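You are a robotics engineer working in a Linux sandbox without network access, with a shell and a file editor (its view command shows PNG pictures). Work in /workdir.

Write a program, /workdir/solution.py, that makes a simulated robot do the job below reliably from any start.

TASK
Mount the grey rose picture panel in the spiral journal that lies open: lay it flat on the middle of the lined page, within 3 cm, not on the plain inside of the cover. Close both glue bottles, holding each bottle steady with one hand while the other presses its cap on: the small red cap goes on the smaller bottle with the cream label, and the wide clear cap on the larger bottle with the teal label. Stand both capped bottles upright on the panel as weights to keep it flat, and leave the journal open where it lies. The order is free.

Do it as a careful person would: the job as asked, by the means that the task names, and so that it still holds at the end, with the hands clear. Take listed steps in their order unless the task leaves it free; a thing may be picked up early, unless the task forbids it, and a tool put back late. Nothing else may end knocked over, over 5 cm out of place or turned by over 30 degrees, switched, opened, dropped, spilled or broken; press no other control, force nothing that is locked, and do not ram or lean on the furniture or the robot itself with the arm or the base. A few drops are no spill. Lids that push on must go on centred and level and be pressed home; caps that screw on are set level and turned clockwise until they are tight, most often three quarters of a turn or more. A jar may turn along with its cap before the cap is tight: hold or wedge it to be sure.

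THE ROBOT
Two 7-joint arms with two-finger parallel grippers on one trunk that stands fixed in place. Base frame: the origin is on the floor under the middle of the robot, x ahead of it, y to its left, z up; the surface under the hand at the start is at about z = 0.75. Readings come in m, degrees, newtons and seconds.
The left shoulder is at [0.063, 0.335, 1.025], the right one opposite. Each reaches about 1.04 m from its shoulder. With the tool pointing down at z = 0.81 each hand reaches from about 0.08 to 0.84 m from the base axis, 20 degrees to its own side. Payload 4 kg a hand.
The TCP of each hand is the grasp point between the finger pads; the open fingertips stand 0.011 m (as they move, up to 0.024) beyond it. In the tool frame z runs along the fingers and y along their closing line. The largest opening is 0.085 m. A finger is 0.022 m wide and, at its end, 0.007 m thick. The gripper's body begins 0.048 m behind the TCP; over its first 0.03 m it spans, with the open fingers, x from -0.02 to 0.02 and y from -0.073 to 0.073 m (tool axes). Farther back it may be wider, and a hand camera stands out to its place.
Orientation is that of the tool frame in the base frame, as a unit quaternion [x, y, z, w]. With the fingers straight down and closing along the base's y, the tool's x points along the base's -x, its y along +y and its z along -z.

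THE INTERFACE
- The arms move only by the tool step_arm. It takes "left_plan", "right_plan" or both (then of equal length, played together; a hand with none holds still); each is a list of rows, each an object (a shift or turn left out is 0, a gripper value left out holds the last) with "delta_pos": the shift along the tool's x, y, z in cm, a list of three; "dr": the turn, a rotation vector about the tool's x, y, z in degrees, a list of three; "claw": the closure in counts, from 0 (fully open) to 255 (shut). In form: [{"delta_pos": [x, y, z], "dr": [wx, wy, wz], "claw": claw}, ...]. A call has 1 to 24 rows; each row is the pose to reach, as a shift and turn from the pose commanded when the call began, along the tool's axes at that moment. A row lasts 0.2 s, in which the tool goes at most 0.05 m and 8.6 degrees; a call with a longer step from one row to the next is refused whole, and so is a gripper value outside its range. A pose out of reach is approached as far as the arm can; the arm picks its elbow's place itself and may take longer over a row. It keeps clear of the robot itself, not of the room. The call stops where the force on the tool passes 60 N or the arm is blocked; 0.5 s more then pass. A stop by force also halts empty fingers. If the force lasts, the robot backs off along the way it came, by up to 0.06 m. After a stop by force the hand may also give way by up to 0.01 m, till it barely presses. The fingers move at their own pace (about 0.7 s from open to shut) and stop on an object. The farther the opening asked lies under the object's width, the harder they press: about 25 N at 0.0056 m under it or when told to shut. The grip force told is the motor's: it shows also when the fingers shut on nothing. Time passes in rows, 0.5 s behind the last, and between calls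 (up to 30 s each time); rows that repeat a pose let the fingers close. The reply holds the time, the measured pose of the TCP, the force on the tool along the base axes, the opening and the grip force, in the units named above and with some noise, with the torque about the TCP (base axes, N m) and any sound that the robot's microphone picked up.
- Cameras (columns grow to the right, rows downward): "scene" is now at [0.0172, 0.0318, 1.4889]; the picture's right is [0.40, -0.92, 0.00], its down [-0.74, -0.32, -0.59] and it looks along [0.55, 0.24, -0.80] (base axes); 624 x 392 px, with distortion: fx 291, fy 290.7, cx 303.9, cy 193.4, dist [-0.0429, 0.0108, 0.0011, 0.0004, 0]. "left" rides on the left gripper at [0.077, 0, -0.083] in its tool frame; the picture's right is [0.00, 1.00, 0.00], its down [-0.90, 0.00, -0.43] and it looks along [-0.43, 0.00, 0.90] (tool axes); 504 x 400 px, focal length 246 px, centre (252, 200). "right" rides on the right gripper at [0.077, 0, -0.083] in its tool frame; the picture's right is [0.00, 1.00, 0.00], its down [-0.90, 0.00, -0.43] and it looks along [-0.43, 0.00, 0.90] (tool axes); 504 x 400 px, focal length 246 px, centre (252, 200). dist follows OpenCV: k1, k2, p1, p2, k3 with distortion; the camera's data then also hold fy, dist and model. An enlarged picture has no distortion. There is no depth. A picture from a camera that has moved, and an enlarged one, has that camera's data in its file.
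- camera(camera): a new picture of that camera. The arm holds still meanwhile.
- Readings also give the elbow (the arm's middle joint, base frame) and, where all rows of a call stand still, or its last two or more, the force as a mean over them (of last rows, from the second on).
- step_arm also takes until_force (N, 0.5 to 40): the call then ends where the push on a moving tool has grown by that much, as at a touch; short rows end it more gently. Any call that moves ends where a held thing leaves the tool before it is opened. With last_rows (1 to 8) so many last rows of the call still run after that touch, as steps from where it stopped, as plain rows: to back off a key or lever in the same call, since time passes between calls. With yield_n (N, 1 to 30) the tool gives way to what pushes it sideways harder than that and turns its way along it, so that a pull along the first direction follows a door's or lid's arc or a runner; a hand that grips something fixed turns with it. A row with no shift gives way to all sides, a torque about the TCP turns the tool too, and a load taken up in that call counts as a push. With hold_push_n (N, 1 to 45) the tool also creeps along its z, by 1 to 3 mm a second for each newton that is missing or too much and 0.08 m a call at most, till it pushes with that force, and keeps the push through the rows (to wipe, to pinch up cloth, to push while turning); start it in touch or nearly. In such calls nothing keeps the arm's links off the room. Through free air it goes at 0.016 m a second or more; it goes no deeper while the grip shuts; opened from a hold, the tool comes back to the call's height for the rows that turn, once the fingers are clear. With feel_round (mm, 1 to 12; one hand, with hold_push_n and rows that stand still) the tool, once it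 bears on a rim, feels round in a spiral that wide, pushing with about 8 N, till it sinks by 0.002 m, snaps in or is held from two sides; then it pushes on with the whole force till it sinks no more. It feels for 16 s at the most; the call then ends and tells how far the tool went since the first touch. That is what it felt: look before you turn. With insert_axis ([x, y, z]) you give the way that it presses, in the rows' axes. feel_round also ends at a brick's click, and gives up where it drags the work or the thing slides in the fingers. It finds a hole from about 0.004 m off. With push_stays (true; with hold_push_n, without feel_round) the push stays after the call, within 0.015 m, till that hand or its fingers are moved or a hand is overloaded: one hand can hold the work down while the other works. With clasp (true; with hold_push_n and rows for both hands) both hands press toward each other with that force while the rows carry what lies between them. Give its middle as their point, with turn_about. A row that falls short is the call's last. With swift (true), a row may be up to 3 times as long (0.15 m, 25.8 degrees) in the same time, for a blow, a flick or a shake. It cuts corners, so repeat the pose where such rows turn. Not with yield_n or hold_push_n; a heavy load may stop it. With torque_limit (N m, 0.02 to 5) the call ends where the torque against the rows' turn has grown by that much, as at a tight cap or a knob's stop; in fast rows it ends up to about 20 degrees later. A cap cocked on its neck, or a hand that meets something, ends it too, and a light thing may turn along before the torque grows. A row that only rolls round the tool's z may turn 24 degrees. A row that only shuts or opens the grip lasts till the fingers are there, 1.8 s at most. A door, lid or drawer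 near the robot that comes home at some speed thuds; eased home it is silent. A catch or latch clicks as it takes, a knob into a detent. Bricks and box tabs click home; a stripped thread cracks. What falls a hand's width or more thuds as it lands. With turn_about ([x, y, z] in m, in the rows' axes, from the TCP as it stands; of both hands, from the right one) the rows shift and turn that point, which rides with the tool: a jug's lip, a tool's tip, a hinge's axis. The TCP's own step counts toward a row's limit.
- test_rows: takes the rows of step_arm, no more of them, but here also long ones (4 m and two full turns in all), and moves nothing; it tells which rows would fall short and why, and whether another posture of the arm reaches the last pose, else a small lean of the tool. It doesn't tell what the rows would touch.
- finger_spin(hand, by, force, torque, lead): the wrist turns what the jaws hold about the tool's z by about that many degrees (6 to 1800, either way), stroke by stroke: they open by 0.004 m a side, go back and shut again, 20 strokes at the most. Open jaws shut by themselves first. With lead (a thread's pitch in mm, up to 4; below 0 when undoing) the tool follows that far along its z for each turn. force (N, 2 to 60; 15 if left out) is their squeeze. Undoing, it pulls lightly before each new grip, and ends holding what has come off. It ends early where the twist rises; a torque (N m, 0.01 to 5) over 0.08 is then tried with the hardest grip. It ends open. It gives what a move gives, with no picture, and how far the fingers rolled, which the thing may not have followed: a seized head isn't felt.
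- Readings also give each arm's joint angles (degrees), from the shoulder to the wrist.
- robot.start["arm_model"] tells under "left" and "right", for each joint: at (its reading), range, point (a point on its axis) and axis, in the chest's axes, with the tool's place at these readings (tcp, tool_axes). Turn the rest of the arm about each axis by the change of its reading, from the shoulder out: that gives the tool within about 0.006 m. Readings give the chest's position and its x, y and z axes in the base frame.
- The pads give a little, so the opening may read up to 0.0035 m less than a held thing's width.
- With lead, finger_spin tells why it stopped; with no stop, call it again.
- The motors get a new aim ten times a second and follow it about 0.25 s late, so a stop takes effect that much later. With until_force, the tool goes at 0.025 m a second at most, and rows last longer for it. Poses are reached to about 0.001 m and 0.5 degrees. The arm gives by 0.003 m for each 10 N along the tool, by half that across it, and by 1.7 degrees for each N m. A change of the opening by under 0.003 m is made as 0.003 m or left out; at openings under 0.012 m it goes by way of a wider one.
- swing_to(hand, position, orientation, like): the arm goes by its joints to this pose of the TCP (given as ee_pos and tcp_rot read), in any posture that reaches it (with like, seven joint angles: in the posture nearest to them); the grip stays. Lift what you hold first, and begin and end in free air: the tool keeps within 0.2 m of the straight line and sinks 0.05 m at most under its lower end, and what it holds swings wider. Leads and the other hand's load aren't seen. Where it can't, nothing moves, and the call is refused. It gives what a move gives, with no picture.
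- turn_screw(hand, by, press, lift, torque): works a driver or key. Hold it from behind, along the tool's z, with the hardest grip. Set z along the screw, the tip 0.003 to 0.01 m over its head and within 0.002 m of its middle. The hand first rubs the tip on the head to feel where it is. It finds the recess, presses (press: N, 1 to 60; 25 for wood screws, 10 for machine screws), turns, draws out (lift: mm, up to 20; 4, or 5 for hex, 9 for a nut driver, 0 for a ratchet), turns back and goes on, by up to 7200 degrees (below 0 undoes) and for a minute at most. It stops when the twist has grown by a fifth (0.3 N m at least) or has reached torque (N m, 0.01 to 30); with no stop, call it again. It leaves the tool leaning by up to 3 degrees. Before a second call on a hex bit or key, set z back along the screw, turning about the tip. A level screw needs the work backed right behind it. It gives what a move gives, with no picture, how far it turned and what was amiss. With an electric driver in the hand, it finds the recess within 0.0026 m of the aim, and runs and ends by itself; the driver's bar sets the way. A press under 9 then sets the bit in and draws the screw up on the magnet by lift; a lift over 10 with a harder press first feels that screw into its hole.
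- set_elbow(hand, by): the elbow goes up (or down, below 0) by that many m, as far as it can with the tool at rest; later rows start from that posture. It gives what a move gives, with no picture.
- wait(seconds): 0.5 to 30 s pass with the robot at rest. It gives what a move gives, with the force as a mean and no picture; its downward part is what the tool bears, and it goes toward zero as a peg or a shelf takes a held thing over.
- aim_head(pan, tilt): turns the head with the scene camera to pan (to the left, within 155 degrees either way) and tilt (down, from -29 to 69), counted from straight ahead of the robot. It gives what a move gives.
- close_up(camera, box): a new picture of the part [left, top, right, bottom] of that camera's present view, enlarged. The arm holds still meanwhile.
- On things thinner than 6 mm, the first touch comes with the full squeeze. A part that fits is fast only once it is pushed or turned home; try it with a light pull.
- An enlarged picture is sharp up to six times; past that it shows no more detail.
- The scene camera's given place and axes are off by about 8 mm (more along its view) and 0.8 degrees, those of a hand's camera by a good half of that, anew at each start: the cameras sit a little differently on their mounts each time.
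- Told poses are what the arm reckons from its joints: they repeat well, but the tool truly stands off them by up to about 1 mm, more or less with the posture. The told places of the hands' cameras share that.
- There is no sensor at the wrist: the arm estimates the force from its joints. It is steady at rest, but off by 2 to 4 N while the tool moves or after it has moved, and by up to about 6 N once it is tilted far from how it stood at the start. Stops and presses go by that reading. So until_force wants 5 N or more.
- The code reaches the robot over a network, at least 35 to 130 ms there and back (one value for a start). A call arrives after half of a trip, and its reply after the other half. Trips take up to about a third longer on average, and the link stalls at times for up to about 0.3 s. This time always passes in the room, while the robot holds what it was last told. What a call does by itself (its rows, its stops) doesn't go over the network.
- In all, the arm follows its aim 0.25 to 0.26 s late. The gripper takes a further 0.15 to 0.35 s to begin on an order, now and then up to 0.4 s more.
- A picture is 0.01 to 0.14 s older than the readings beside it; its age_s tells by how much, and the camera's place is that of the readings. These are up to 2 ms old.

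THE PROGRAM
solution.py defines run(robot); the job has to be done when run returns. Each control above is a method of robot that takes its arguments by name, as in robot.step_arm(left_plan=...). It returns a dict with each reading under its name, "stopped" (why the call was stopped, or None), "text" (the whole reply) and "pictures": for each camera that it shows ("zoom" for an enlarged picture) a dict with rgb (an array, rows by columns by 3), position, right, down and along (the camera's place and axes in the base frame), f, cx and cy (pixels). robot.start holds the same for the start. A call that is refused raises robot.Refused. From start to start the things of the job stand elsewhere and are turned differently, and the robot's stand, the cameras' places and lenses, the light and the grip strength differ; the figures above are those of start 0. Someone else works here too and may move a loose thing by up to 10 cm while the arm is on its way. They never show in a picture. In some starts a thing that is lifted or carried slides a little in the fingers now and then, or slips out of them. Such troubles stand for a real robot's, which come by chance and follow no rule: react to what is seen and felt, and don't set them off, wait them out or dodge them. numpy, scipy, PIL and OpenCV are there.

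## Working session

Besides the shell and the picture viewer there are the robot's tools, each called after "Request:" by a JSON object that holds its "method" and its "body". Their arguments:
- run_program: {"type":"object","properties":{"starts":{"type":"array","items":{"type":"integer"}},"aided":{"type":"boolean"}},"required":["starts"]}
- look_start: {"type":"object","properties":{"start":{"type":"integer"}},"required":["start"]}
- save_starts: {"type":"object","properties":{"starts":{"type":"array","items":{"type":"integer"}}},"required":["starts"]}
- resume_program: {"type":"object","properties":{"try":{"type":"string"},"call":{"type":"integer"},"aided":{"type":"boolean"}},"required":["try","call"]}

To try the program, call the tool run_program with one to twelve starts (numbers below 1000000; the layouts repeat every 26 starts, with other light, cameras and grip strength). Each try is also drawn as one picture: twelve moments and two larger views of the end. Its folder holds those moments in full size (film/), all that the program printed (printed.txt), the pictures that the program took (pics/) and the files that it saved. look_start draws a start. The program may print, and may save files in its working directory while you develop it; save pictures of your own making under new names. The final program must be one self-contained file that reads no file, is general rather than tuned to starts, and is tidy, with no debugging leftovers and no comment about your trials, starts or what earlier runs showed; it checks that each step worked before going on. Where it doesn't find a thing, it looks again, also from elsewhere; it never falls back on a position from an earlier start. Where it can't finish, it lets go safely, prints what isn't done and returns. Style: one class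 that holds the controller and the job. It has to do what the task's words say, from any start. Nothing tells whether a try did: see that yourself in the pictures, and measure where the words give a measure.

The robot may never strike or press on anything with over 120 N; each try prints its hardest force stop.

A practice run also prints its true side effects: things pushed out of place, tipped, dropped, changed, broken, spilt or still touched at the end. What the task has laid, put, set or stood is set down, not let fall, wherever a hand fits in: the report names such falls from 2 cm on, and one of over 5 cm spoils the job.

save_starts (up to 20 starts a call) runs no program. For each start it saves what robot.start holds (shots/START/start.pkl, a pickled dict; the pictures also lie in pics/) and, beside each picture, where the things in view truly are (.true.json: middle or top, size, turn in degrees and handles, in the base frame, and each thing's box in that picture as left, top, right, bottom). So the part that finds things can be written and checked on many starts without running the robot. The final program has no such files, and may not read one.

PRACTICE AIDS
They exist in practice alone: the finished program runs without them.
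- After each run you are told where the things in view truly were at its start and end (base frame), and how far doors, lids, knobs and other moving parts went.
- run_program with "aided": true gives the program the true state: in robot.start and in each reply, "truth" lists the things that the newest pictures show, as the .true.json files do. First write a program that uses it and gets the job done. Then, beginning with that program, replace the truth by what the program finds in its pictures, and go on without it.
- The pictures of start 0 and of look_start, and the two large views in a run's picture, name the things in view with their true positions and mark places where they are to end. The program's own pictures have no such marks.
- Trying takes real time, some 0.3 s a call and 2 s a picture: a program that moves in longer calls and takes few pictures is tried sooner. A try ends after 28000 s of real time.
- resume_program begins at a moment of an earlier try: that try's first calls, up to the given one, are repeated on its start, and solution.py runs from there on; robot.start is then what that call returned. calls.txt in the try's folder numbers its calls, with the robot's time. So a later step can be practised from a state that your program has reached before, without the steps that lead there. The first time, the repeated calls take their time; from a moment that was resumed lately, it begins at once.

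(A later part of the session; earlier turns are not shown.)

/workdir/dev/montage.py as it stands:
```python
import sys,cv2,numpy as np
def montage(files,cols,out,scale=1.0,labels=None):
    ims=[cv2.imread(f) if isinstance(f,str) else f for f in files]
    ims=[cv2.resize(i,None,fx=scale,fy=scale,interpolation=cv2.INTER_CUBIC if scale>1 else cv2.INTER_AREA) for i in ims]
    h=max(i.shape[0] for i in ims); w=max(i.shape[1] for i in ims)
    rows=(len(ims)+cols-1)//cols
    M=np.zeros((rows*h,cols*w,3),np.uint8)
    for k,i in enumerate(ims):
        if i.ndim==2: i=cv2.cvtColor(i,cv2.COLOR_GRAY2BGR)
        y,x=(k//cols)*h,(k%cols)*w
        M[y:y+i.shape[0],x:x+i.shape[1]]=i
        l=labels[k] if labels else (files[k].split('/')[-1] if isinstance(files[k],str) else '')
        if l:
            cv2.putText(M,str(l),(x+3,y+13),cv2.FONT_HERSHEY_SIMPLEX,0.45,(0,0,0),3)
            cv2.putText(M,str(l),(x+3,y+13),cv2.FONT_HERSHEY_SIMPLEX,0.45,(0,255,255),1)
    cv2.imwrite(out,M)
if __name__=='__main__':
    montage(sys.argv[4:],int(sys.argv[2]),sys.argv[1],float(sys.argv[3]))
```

Request:
{"method": "run_program", "body": {"starts": [0], "aided": true}}

```text
start 0: the program ran to its end; ended at 42 s after 39 calls; force stops 0; side effects: none; picture: runs/003_start0/film.png
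truly, at the start (base frame, m): rose picture panel middle [0.479, -0.063, 0.751], turned -90.0 degrees; first chipboard page of the brown journal middle [0.41, 0.302, 0.765], turned to -0.0 degrees (shut 0.0, open 180.0); paper glue bottle middle [0.842, 0.072, 0.806], turned -89.0 degrees; tacky glue bottle middle [0.653, 0.118, 0.815], turned -111.0 degrees; second chipboard page of the brown journal middle [0.411, 0.302, 0.762], turned to -0.0 degrees (shut 0.0, open 180.0); third chipboard page of the brown journal middle [0.411, 0.302, 0.76], turned to -0.0 degrees (shut 0.0, open 180.0); fourth chipboard page of the brown journal middle [0.41, 0.302, 0.758], turned to -0.0 degrees (shut 0.0, open 180.0); fifth chipboard page of the brown journal middle [0.411, 0.302, 0.756], turned to -0.0 degrees (shut 0.0, open 180.0); sixth chipboard page of the brown journal middle [0.411, 0.302, 0.753], turned to -0.0 degrees (shut 0.0, open 180.0); brown spiral journal middle [0.412, 0.31, 0.761], turned -102.0 degrees; brown journal cover middle [0.442, 0.451, 0.751], turned to 180.0 degrees (shut 0.0, open 180.0); ivory paper rosebud middle [0.706, 0.324, 0.757], turned -12.0 degrees; clear glue cap middle [0.52, 0.15, 0.767], turned -90.0 degrees; small pale pink paper rose middle [0.716, 0.299, 0.759], turned 89.0 degrees; small pale pink paper rose middle [0.728, 0.328, 0.759], turned -120.0 degrees; bone folder middle [0.595, -0.083, 0.752], turned 82.0 degrees
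truly, at the end (base frame, m): rose picture panel middle [0.479, -0.063, 0.751], turned -90.0 degrees; paper glue bottle middle [0.842, 0.072, 0.806], turned -89.0 degrees; tacky glue bottle middle [0.653, 0.118, 0.815], turned -111.0 degrees; ivory paper rosebud middle [0.706, 0.324, 0.757], turned -12.0 degrees; small pale pink paper rose middle [0.716, 0.299, 0.759], turned 89.0 degrees; small pale pink paper rose middle [0.728, 0.328, 0.759], turned -120.0 degrees; small pale pink paper rose middle [0.747, 0.338, 0.764], turned 119.0 degrees; gold stud middle [0.651, 0.221, 0.754], turned -90.0 degrees; pale pink paper rosebud middle [0.739, 0.308, 0.758], turned 155.0 degrees; pencil middle [0.575, -0.27, 0.754], turned -87.0 degrees; small pale pink paper rose middle [0.75, 0.288, 0.759], turned 96.0 degrees; medium pale pink paper rose middle [0.76, 0.316, 0.76], turned -117.0 degrees; small ivory paper rose middle [0.763, 0.346, 0.758], turned 30.0 degrees; small pale pink paper rose middle [0.779, 0.335, 0.762], turned -142.0 degrees; white paper rosebud middle [0.782, 0.354, 0.757], turned 138.0 degrees; bag of pale pink roses middle [0.777, 0.308, 0.758]
truly, parts that move: first chipboard page of the brown journal turns from 0 (shut) to 180 (open) degrees: -0 at the start, -0 to -0 on the way, -0 at the end; second chipboard page of the brown journal turns from 0 (shut) to 180 (open) degrees: -0 at the start, -0 to -0 on the way, -0 at the end; third chipboard page of the brown journal turns from 0 (shut) to 180 (open) degrees: -0 at the start, -0 to -0 on the way, -0 at the end; fourth chipboard page of the brown journal turns from 0 (shut) to 180 (open) degrees: -0 at the start, -0 to -0 on the way, -0 at the end; fifth chipboard page of the brown journal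 turns from 0 (shut) to 180 (open) degrees: -0 at the start, -0 to -0 on the way, -0 at the end; sixth chipboard page of the brown journal turns from 0 (shut) to 180 (open) degrees: -0 at the start, -0 to -0 on the way, -0 at the end; brown journal cover turns from 0 (shut) to 180 (open) degrees: 180 at the start, 180 to 180 on the way, 180 at the end; glue gun trigger slides from 0 (shut) to 12 (open) mm: -0 at the start, -0 to -0 on the way, -0 at the end
rray([ 0.7242,  0.6036, -0.3334]), 'f': 682.5, 'cx': 440.9, 'cy': -5.6, 'age_s': 0.042, 'rgb': (400, 504, 3)}
zoom [139, 280, 223, 348] {'position': array([ 0.3528, -0.0226,  0.8341]), 'right': array([-0.6395,  0.7688,  0.0025]), 'down': array([0.2578, 0.2115, 0.9427]), 'along': array([ 0.7243,  0.6035, -0.3335]), 'f': 1445.3, 'cx': 669.6, 'cy': -470.6, 'age_s': 0.036, 'rgb': (400, 504, 3)}
move right [ 0.7  -0.05  0.93] err mm [ 1.1  1.4 -0.6] deg 0.37 None F [-1.3, -0.1, 0.2] gap 0.0853 q [2.6, 40.6, -27.3, 99.7, 136.6, 9.3, 60.3] t 15.8
move right [ 0.74 -0.    0.87] err mm [-0.1 -0.4 -0.9] deg 0.17 None F [-1.0, -0.8, 1.1] gap 0.0853 q [-1.9, 60.3, -43.1, 97.0, 157.0, 32.9, 54.9] t 17.7
zoom [174, 111, 354, 255] {'position': array([ 0.6447, -0.0554,  0.8439]), 'right': array([-0.4986,  0.8668, -0.0012]), 'down': array([0.0663, 0.0395, 0.997 ]), 'along': array([ 0.8643,  0.497 , -0.077 ]), 'f': 682.5, 'cx': 218.7, 'cy': 247.2, 'age_s': 0.025, 'rgb': (400, 504, 3)}
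zoom [222, 191, 306, 259] {'position': array([ 0.6447, -0.0554,  0.8438]), 'right': array([-0.4986,  0.8668, -0.0011]), 'down': array([0.0663, 0.0395, 0.997 ]), 'along': array([ 0.8643,  0.497 , -0.0771]), 'f': 1445.3, 'cx': 181.4, 'cy': 52.9, 'age_s': 0.031, 'rgb': (400, 504, 3)}
move right [ 0.55 -0.1   1.  ] err mm [0.2 0.7 0.8] deg 0.43 None F [0.2, -0.4, -0.7] gap 0.0853 q [50.9, 39.5, 51.1, 69.5, 150.4, -83.7, -3.9] t 20.9
move right [ 0.45  -0.063  0.85 ] err mm [-0.6  0.5  1.7] deg 0.58 None F [-0.7, -0.6, -0.1] gap 0.0853 q [63.2, 41.1, 46.9, 98.4, 144.3, -56.8, -2.9] t 23.2
zoom [111, 108, 391, 332] {'position': array([ 0.3734, -0.0632,  0.9352]), 'right': array([0.0027, 1.    , 0.0063]), 'down': array([ 0.9064, -0.0051,  0.4224]), 'along': array([ 0.4224,  0.0045, -0.9064]), 'f': 438.7, 'cx': 253.8, 'cy': 164.3, 'age_s': 0.047, 'rgb': (400, 504, 3)}
move right [ 0.45 -0.2   1.  ] err mm [-0.3  0.1  0.5] deg 0.23 None F [-0.1, -0.6, 0.5] gap 0.0853 q [58.7, 22.5, 56.9, 96.7, 160.3, -71.7, 2.4] t 25.2
move right [ 0.35 -0.2   0.95] err mm [ 0.2  0.2 -0.4] deg 0.42 None F [0.8, 1.1, 0.3] gap 0.0853 q [39.9, 45.2, 45.0, 86.7, 155.1, -106.2, 12.1] t 26.9
move right [ 0.35 -0.1   0.95] err mm [ -0.2 -18.5  -0.9] deg 7.01 None F [-0.1, -0.1, 0.6] gap 0.0853 q [1.7, 69.4, -43.9, 63.9, 175.7, -117.4, -46.8] t 29.6
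move right [ 0.45 -0.2   1.  ] err mm [-0.3 -0.1 -0.8] deg 0.6 None F [-1.5, -0.4, -0.1] gap 0.0853 q [29.1, 16.7, 14.5, 95.9, 175.2, -68.2, -13.0] t 32.4
None
None
None
None
None
```

```bash
cd /workdir; ls runs/003_start0 runs/003_start0/pics; cut -c1-260 runs/003_start0/printed.txt | grep -v ^zoom; head -20 runs/003_start0/calls.txt | cut -c1-200; python3 dev/montage.py v/a.png 4 1 $(ls runs/003_start0/pics/*.png | grep -v 000_ | head -12); python3 dev/montage.py v/b.png 3 1 $(ls runs/003_start0/pics/*.png | grep -v 000_ | tail -n +13)
```

```text
runs/003_start0:
calls.txt
film
film.png
pics
printed.txt
solution.py

runs/003_start0/pics:
000_left.json
000_left.png
000_right.json
000_right.png
000_scene.json
000_scene.png
003_left.json
003_left.png
004_zoom.json
004_zoom.png
007_left.json
007_left.png
008_zoom.json
008_zoom.png
009_zoom.json
009_zoom.png
013_right.json
013_right.png
014_zoom.json
014_zoom.png
015_zoom.json
015_zoom.png
016_zoom.json
016_zoom.png
019_right.json
019_right.png
020_zoom.json
020_zoom.png
021_zoom.json
021_zoom.png
025_right.json
025_right.png
026_zoom.json
026_zoom.png
030_right.json
030_right.png
032_right.json
032_right.png
036_scene.json
036_scene.png
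038_scene.json
038_scene.png
040_scene.json
040_scene.png
042_scene.json
042_scene.png
044_scene.json
044_scene.png
['Refused', 'start']
move left [0.7  0.26 0.95] err mm [ 0.4  0.1 -0.9] deg 0.41 None F [-2.0, 2.1, 2.3] gap 0.0853 q [26.9, 47.9, 45.9, 62.4, -34.7, 72.0, -166.5] t 1.7
time: 1.7
left_ee_pos: [0.7004, 0.2601, 0.9491]
left_tcp_rot: [-0.002, 0.996, 0.002, 0.085]
left_ft_force: [-2.0, 2.1, 2.3]
left_moment: [-0.3, -0.32, 0.01]
left_finger_gap: 0.0853
left_gripper_force: 0.1
left_joint angles: [26.9, 47.9, 45.9, 62.4, -34.7, 72.0, -166.5]
left_elbow: [0.3443, 0.1942, 1.3039]
right_ee_pos: [0.444, -0.1197, 1.0649]
right_tcp_rot: [0.001, 1.0, 0.001, 0.001]
right_ft_force: [0.0, 0.1, 0.2]
right_moment: [-0.05, 0.0, 0.03]
right_finger_gap: 0.0853
right_gripper_force: 0.0
right_joint angles: [3.3, 21.6, -37.4, 80.9, 13.0, 81.7, 139.4]
right_elbow: [0.2109, -0.3281, 1.417]
left joints allow a turn about the tool's z of: [360.0, -10.0]
chest position: [-0.0, -0.0001, 1.0248]
chest axes: [[1.0, 0.0, 0.0], [0.0, 1.0, 0.0], [0.0, 0.0, 1.0]]
head pan, tilt: [23.5, 53.5]
dict_keys(['stopped', 'text', 'time', 'left_ee_pos', 'left_tcp_rot', 'left_ft_force', 'left_moment', 'left_finger_gap', 'left_gripper_force', 'left_joint angles', 'left_elbow', 'right_ee_pos', 'right_tcp_rot', 'right_ft_force', 'right_moment', 'right_finger_ga
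move left [0.76 0.25 0.86] err mm [-0.1 -0.9  1.7] deg 0.42 None F [-0.4, 0.5, 2.0] gap 0.0853 q [22.2, 59.9, 42.5, 52.2, -38.8, 68.6, -168.2] t 3.7
move left [0.7  0.28 0.83] err mm [-0.2  0.2  0.3] deg 0.35 None F [0.2, 1.4, 3.7] gap 0.0853 q [-36.9, 57.8, -50.9, 105.9, -50.5, -15.7, -83.4] t 6.5
move left [0.6  0.35 1.  ] err mm [-1.3 -0.8  0.7] deg 0.6 None F [-0.8, 1.7, 0.5] gap 0.0853 q [22.0, 37.7, 46.4, 70.5, -26.4, 81.9, -158.8] t 9.6
move right [0.44 0.05 0.83] err mm [-0.7  0.2  0.4] deg 0.25 None F [0.6, -2.2, 0.1] gap 0.0853 q [18.4, 47.3, -42.5, 129.8, 141.1, 47.3, 44.3] t 13.4
move right [ 0.7  -0.05  0.93] err mm [ 1.1  1.4 -0.6] deg 0.37 None F [-1.3, -0.1, 0.2] gap 0.0853 q [2.6, 40.6, -27.3, 99.7, 136.6, 9.3, 60.3] t 15.8
move right [ 0.74 -0.    0.87] err mm [-0.1 -0.4 -0.9] deg 0.17 None F [-1.0, -0.8, 1.1] gap 0.0853 q [-1.9, 60.3, -43.1, 97.0, 157.0, 32.9, 54.9] t 17.7
move right [ 0.55 -0.1   1.  ] err mm [0.2 0.7 0.8] deg 0.43 None F [0.2, -0.4, -0.7] gap 0.0853 q [50.9, 39.5, 51.1, 69.5, 150.4, -83.7, -3.9] t 20.9
move right [ 0.45  -0.063  0.85 ] err mm [-0.6  0.5  1.7] deg 0.58 None F [-0.7, -0.6, -0.1] gap 0.0853 q [63.2, 41.1, 46.9, 98.4, 144.3, -56.8, -2.9] t 23.2
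move right [ 0.45 -0.2   1.  ] err mm [-0.3  0.1  0.5] deg 0.23 None F [-0.1, -0.6, 0.5] gap 0.0853 q [58.7, 22.5, 56.9, 96.7, 160.3, -71.7, 2.4] t 25.2
move right [ 0.35 -0.2   0.95] err mm [ 0.2  0.2 -0.4] deg 0.42 None F [0.8, 1.1, 0.3] gap 0.0853 q [39.9, 45.2, 45.0, 86.7, 155.1, -106.2, 12.1] t 26.9
move right [ 0.35 -0.1   0.95] err mm [ -0.2 -18.5  -0.9] deg 7.01 None F [-0.1, -0.1, 0.6] gap 0.0853 q [1.7, 69.4, -43.9, 63.9, 175.7, -117.4, -46.8] t 29.6
move right [ 0.45 -0.2   1.  ] err mm [-0.3 -0.1 -0.8] deg 0.6 None F [-1.5, -0.4, -0.1] gap 0.0853 q [29.1, 16.7, 14.5, 95.9, 175.2, -68.2, -13.0] t 32.4
None
None
None
None
None
1 1.7 s step_arm
2 3.7 s step_arm
3 3.7 s camera
4 3.8 s close_up
5 6.5 s step_arm
6 6.6 s camera
7 6.6 s close_up
8 6.7 s close_up
9 9.6 s step_arm
10 13.4 s step_arm
11 13.4 s camera
12 13.5 s close_up
13 13.5 s close_up
14 13.6 s close_up
15 15.8 s step_arm
16 17.7 s step_arm
17 17.7 s camera
18 17.8 s close_up
19 17.8 s close_up
20 20.9 s step_arm
```

View /workdir/v/a.png

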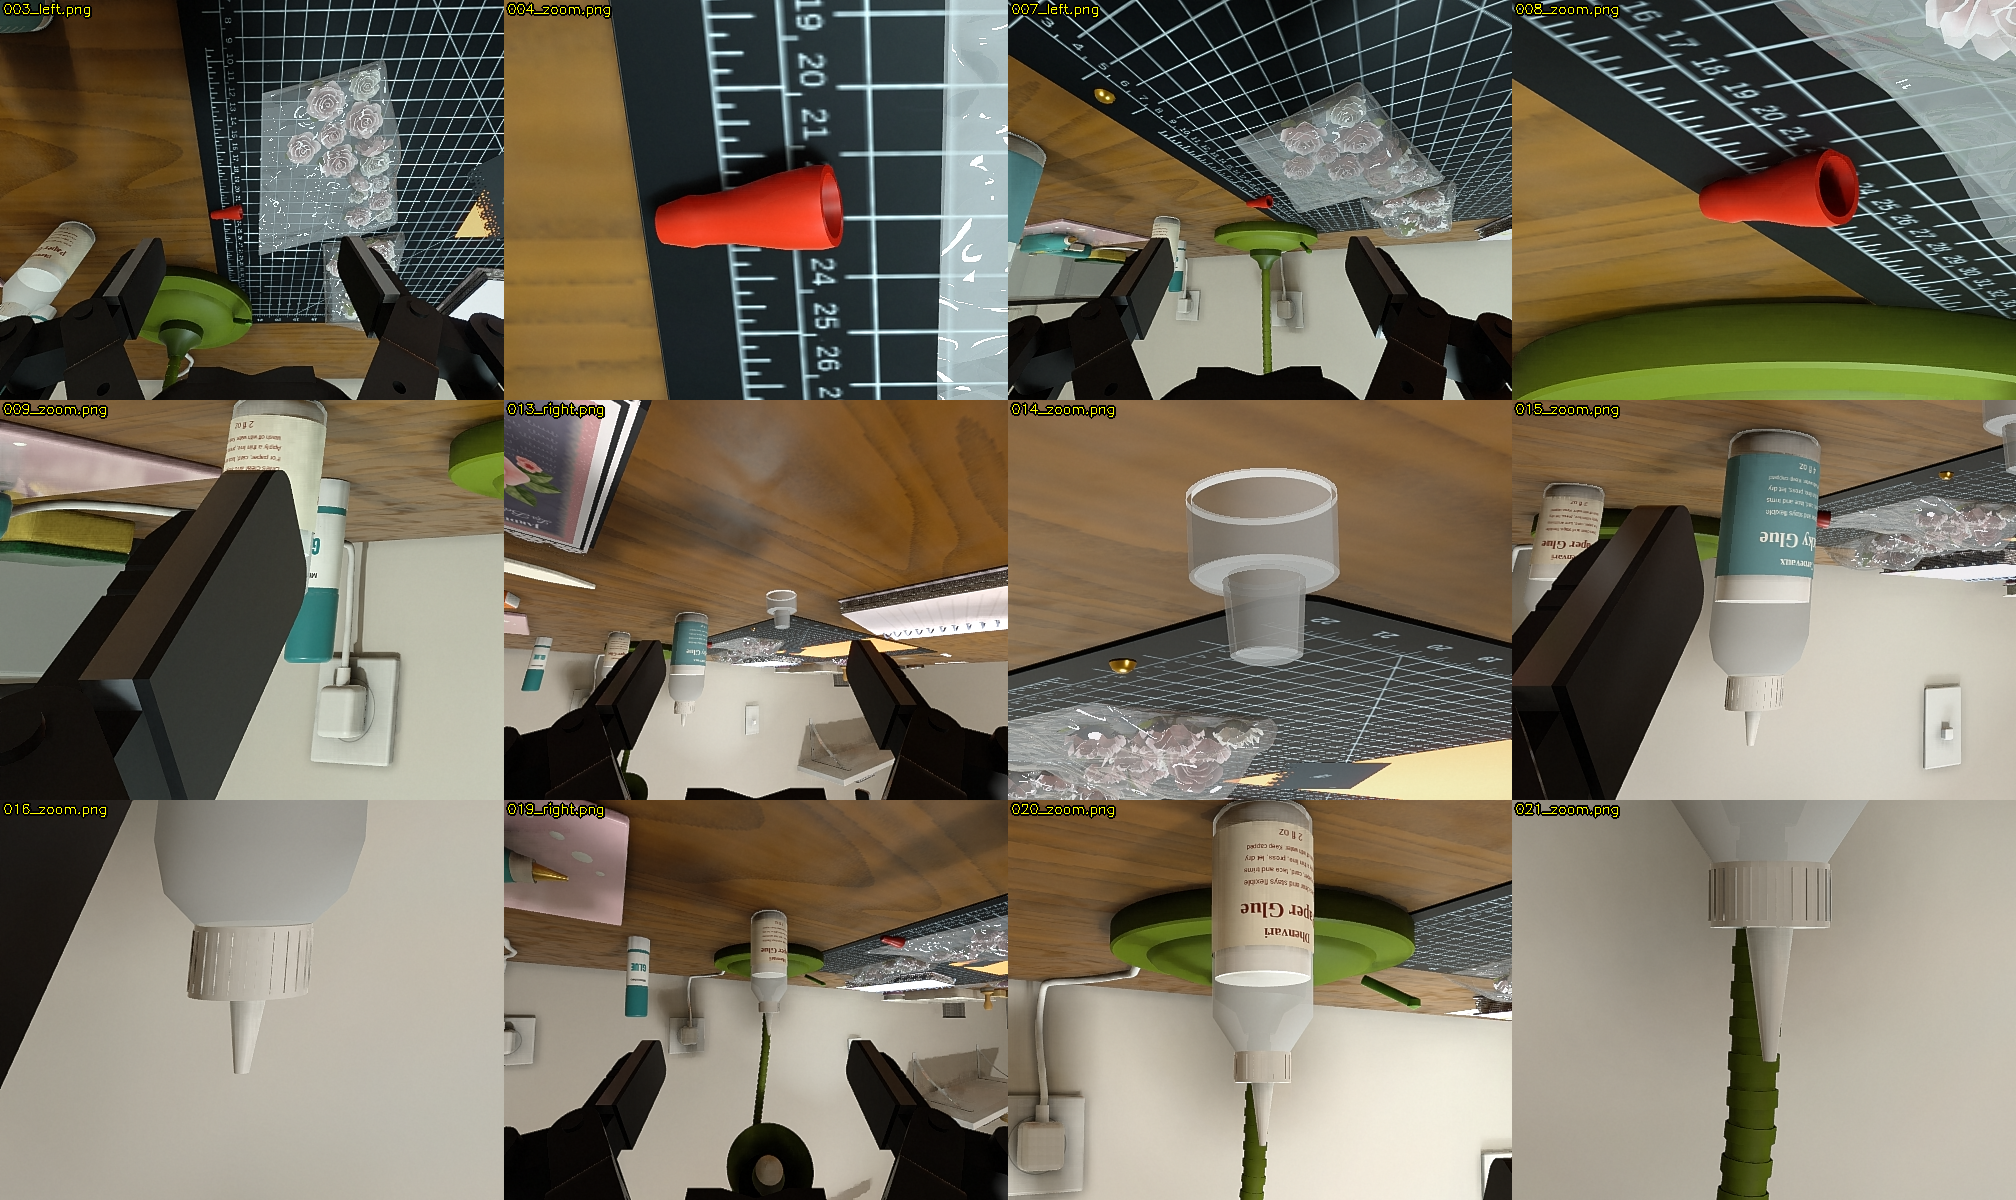

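View /workdir/v/b.png

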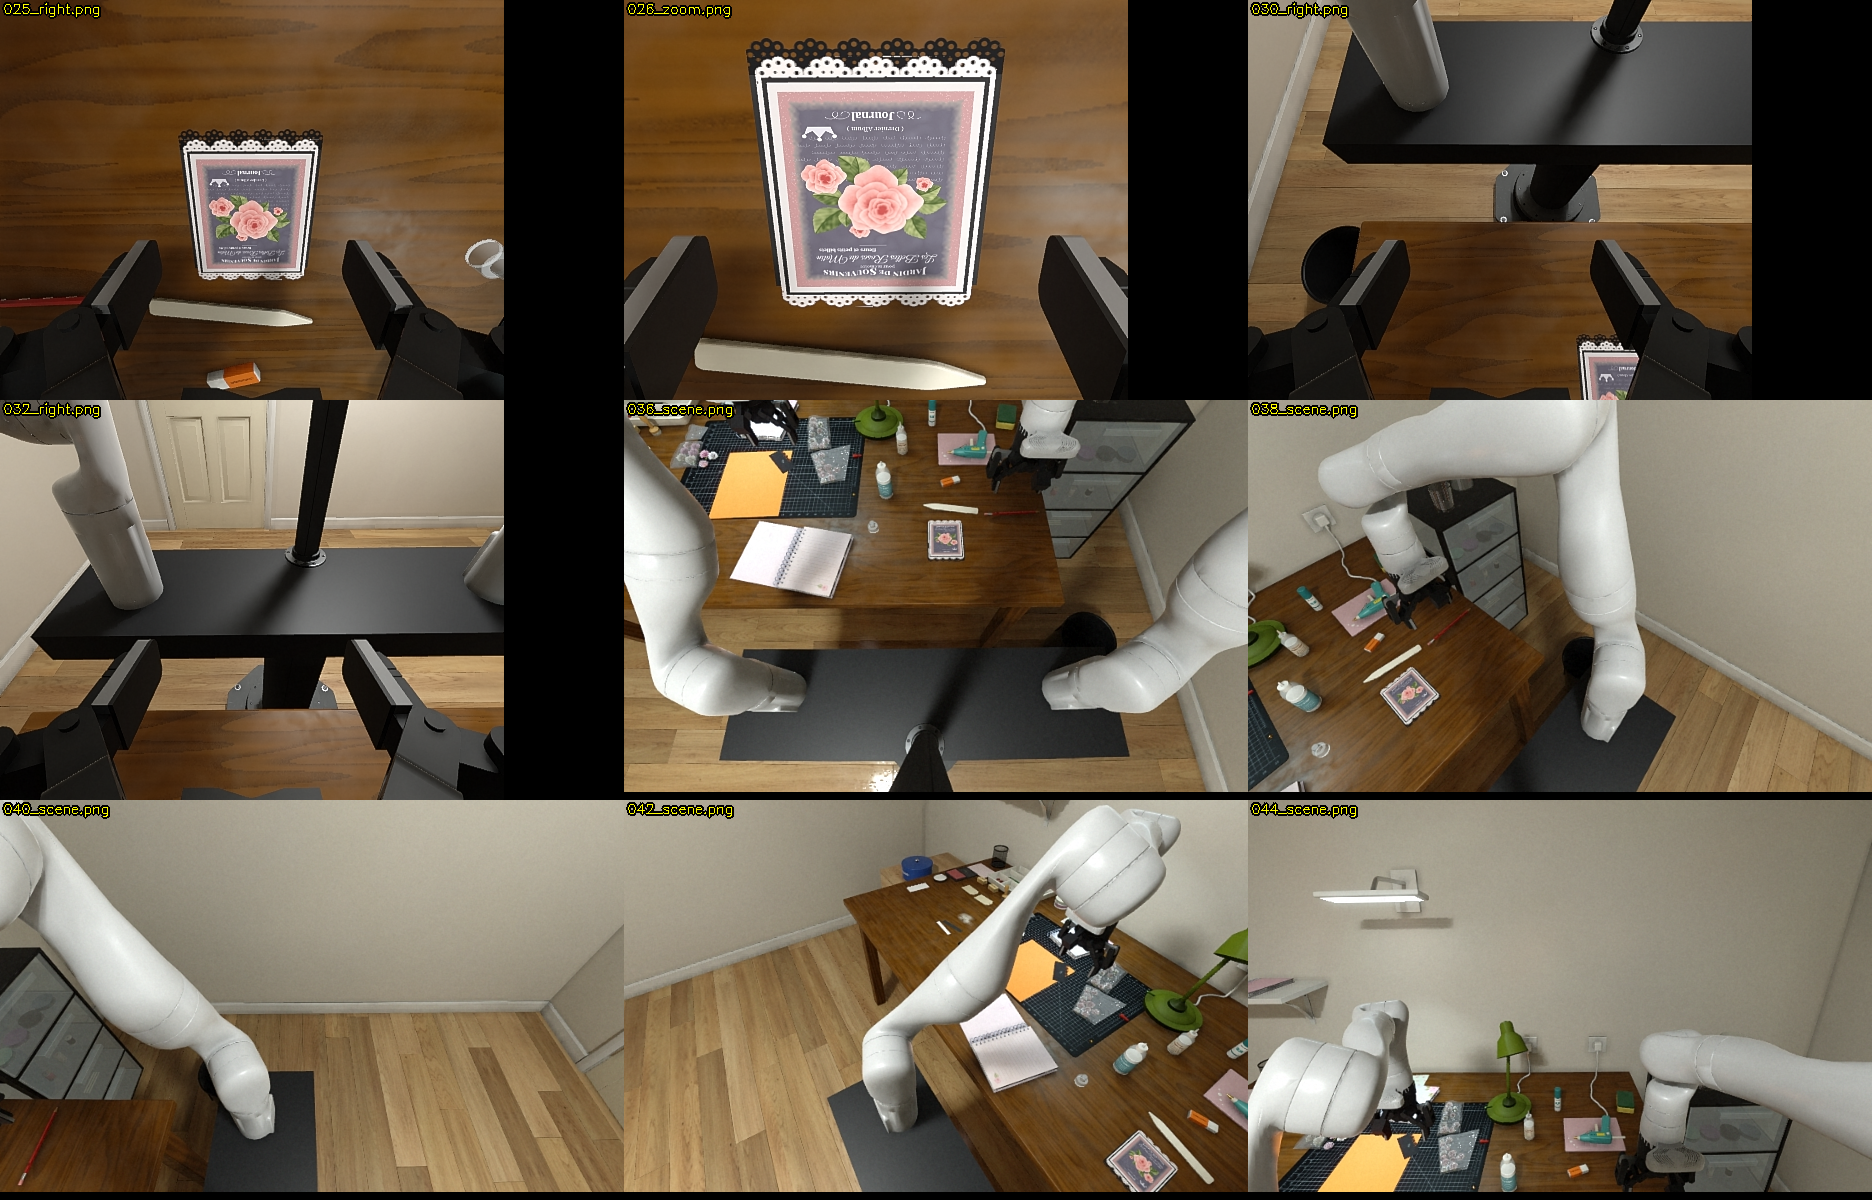

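View /workdir/runs/003_start0/film.png

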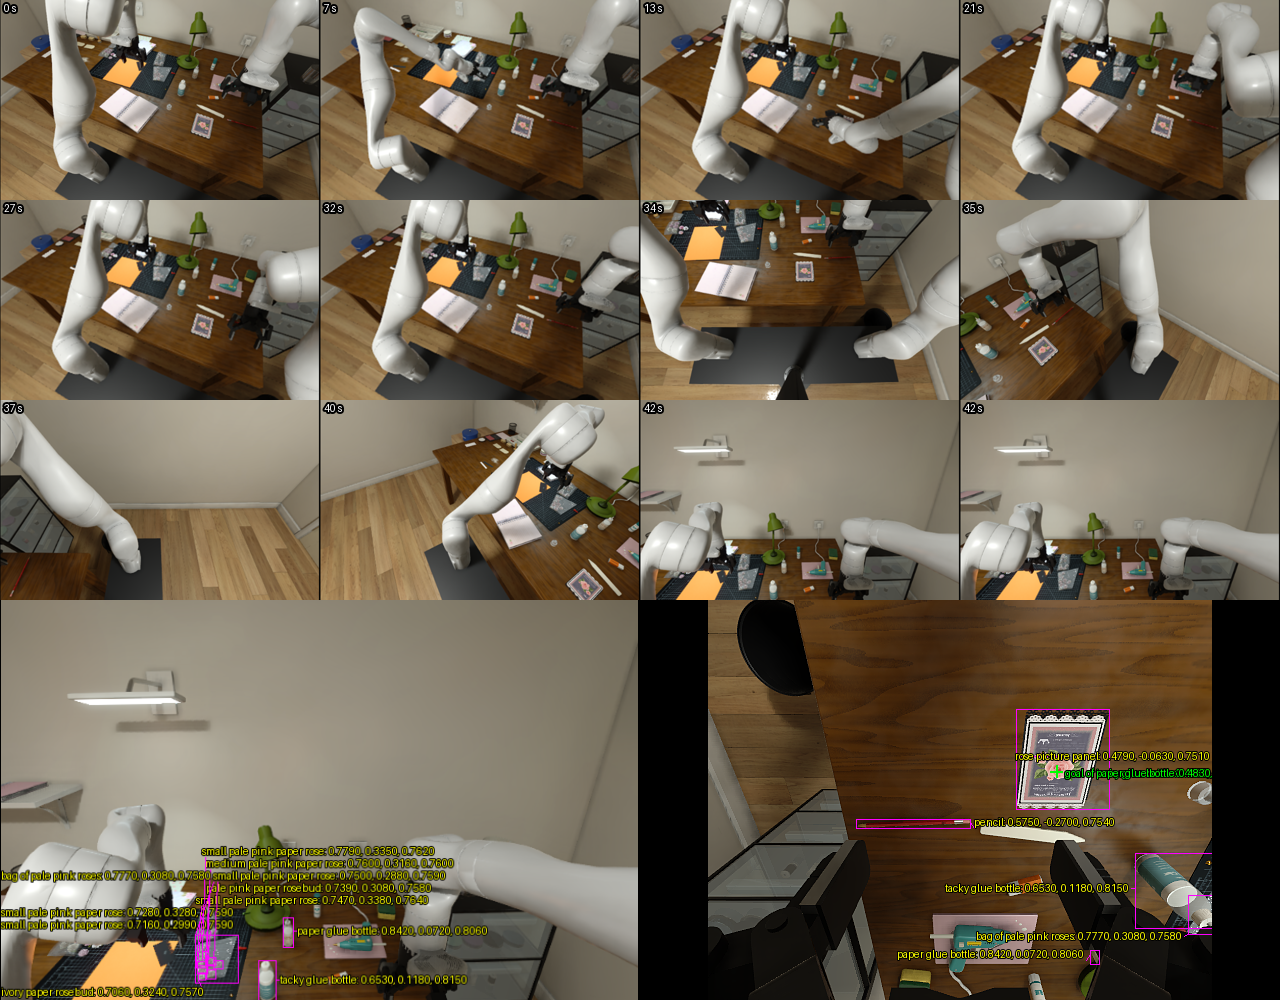

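```bash
cd /workdir; cat > dev/vis.py <<'E'
import numpy as np, cv2, json
def load(path):
    path=path.replace('.png','')
    d=json.load(open(path+'.json'))
    for k in ['position','right','down','along','dist']:
        if k in d: d[k]=np.array(d[k],float)
    d['rgb']=cv2.imread(path+'.png')[:,:,::-1].copy()
    return d
def project(pic,P):
    d=np.asarray(P,float)-pic['position']; z=d@pic['along']
    x,y=(d@pic['right'])/z,(d@pic['down'])/z
    if 'dist' in pic:
        k1,k2,p1,p2,k3=pic['dist']; r2=x*x+y*y; s=1+k1*r2+k2*r2**2+k3*r2**3
        x,y=x*s+2*p1*x*y+p2*(r2+2*x*x), y*s+p1*(r2+2*y*y)+2*p2*x*y
    uv=np.stack([pic['cx']+pic['f']*x,pic['cy']+pic.get('fy',pic['f'])*y],-1)
    uv[z<=0.01]=-1e4
    return uv
def ray(pic,u,v):
    x,y=(u-pic['cx'])/pic['f'],(v-pic['cy'])/pic.get('fy',pic['f'])
    if 'dist' in pic:
        x,y=cv2.undistortPoints(np.array([[[x,y]]],float),np.eye(3),pic['dist'])[0,0]
    r=pic['along']+x*pic['right']+y*pic['down']; return r/np.linalg.norm(r)
def onz(pic,u,v,z):
    r=ray(pic,u,v); return pic['position']+r*(z-pic['position'][2])/r[2]
def tri(obs):
    A=np.zeros((3,3));b=np.zeros(3)
    for pic,u,v in obs:
        r=ray(pic,u,v);M=np.eye(3)-np.outer(r,r);A+=M;b+=M@pic['position']
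    return np.linalg.solve(A,b)
def plane(pic,origin,eu,ev,w,h,res):
    U,V=np.meshgrid(np.arange(w),np.arange(h))
    P=np.asarray(origin)+res*(U[...,None]*np.asarray(eu)+V[...,None]*np.asarray(ev))
    uv=project(pic,P).astype(np.float32)
    return cv2.remap(pic['rgb'],uv[...,0]-0.5,uv[...,1]-0.5,cv2.INTER_CUBIC)
def ortho(pic,x1,y1,x0,y0,z,res):
    return plane(pic,[x1,y1,z],[0,-1,0],[-1,0,0],int((y1-y0)/res),int((x1-x0)/res),res)
def side(pic,c,z0,z1,half,res):
    d=np.array([c[0],c[1],0])-pic['position']*[1,1,0]; d/=np.linalg.norm(d)
    e=np.array([d[1],-d[0],0])
    return plane(pic,np.array([c[0],c[1],z1])-half*e,e,[0,0,-1],int(2*half/res),int((z1-z0)/res),res)
def grid(im,step,off=(0,0),col=(255,255,0),lab=None):
    im=im.copy(); o=im.copy()
    for k,x in enumerate(np.arange(off[0],im.shape[1],step)): cv2.line(o,(int(round(x)),0),(int(round(x)),im.shape[0]),col,1)
    for k,y in enumerate(np.arange(off[1],im.shape[0],step)): cv2.line(o,(0,int(round(y))),(im.shape[1],int(round(y))),col,1)
    return cv2.addWeighted(im,0.7,o,0.3,0)
def save(p,im): cv2.imwrite(p,im[:,:,::-1] if im.ndim==3 else im)
E
cat > dev/m1.py <<'E'
import sys; sys.path.insert(0,'dev')
from vis import *
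D='runs/003_start0/pics/'
a=load(D+'036_scene'); 
o=ortho(a,1.15,0.7,-0.25,-0.7,0.75,0.0015)
save('v/a.png',grid(o,0.1/0.0015,(0,0.05/0.0015)))
r=0.00015
ims=[side(load(D+'020_zoom'),[0.842,0.072],0.74,0.89,0.03,r),side(load(D+'021_zoom'),[0.842,0.072],0.74,0.89,0.03,r),side(load(D+'015_zoom'),[0.653,0.118],0.74,0.89,0.03,r),side(load(D+'016_zoom'),[0.653,0.118],0.74,0.89,0.03,r),side(load(D+'014_zoom'),[0.52,0.15],0.74,0.89,0.03,r)]
save('v/b.png',np.hstack([grid(i,0.01/r) for i in ims]))
p4,p8=load(D+'004_zoom'),load(D+'008_zoom')
print('mouth',tri([(p4,327,207),(p8,325,188)]),'tip',tri([(p4,153,227),(p8,192,203)]))
print(onz(p4,320,166,0.758),onz(p4,332,249,0.758),onz(p4,190,194,0.757),onz(p4,195,247,0.757))
print('floor/wall',[onz(load(D+'040_scene'),u,v,0) for u,v in [(250,210),(540,212)]])
s=load(D+'044_scene'); s0=load('shots/0/pics/000_scene')
print('lamp top',tri([(s,259,221),(s0,389,24)]), onz(s0,367,121,0.76),onz(s0,345,121,0.76),onz(s0,389,121,0.76))
E
python3 dev/m1.py
```

```text
mouth [0.80970153 0.23915293 0.75497945] tip [0.81604246 0.2109025  0.75178286]
[0.79927208 0.23834455 0.758     ] [0.81545432 0.23961915 0.758     ] [0.80522736 0.21826974 0.757     ] [0.81575341 0.21811256 0.757     ]
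floor/wall [array([ 0.29034026, -1.19989918,  0.        ]), array([-1.59274274, -1.18367771,  0.        ])]
lamp top [1.04498033 0.17375849 1.06740531] [0.92595059 0.16210013 0.76      ] [0.8917413  0.23961661 0.76      ] [0.96052335 0.08429494 0.76      ]
```

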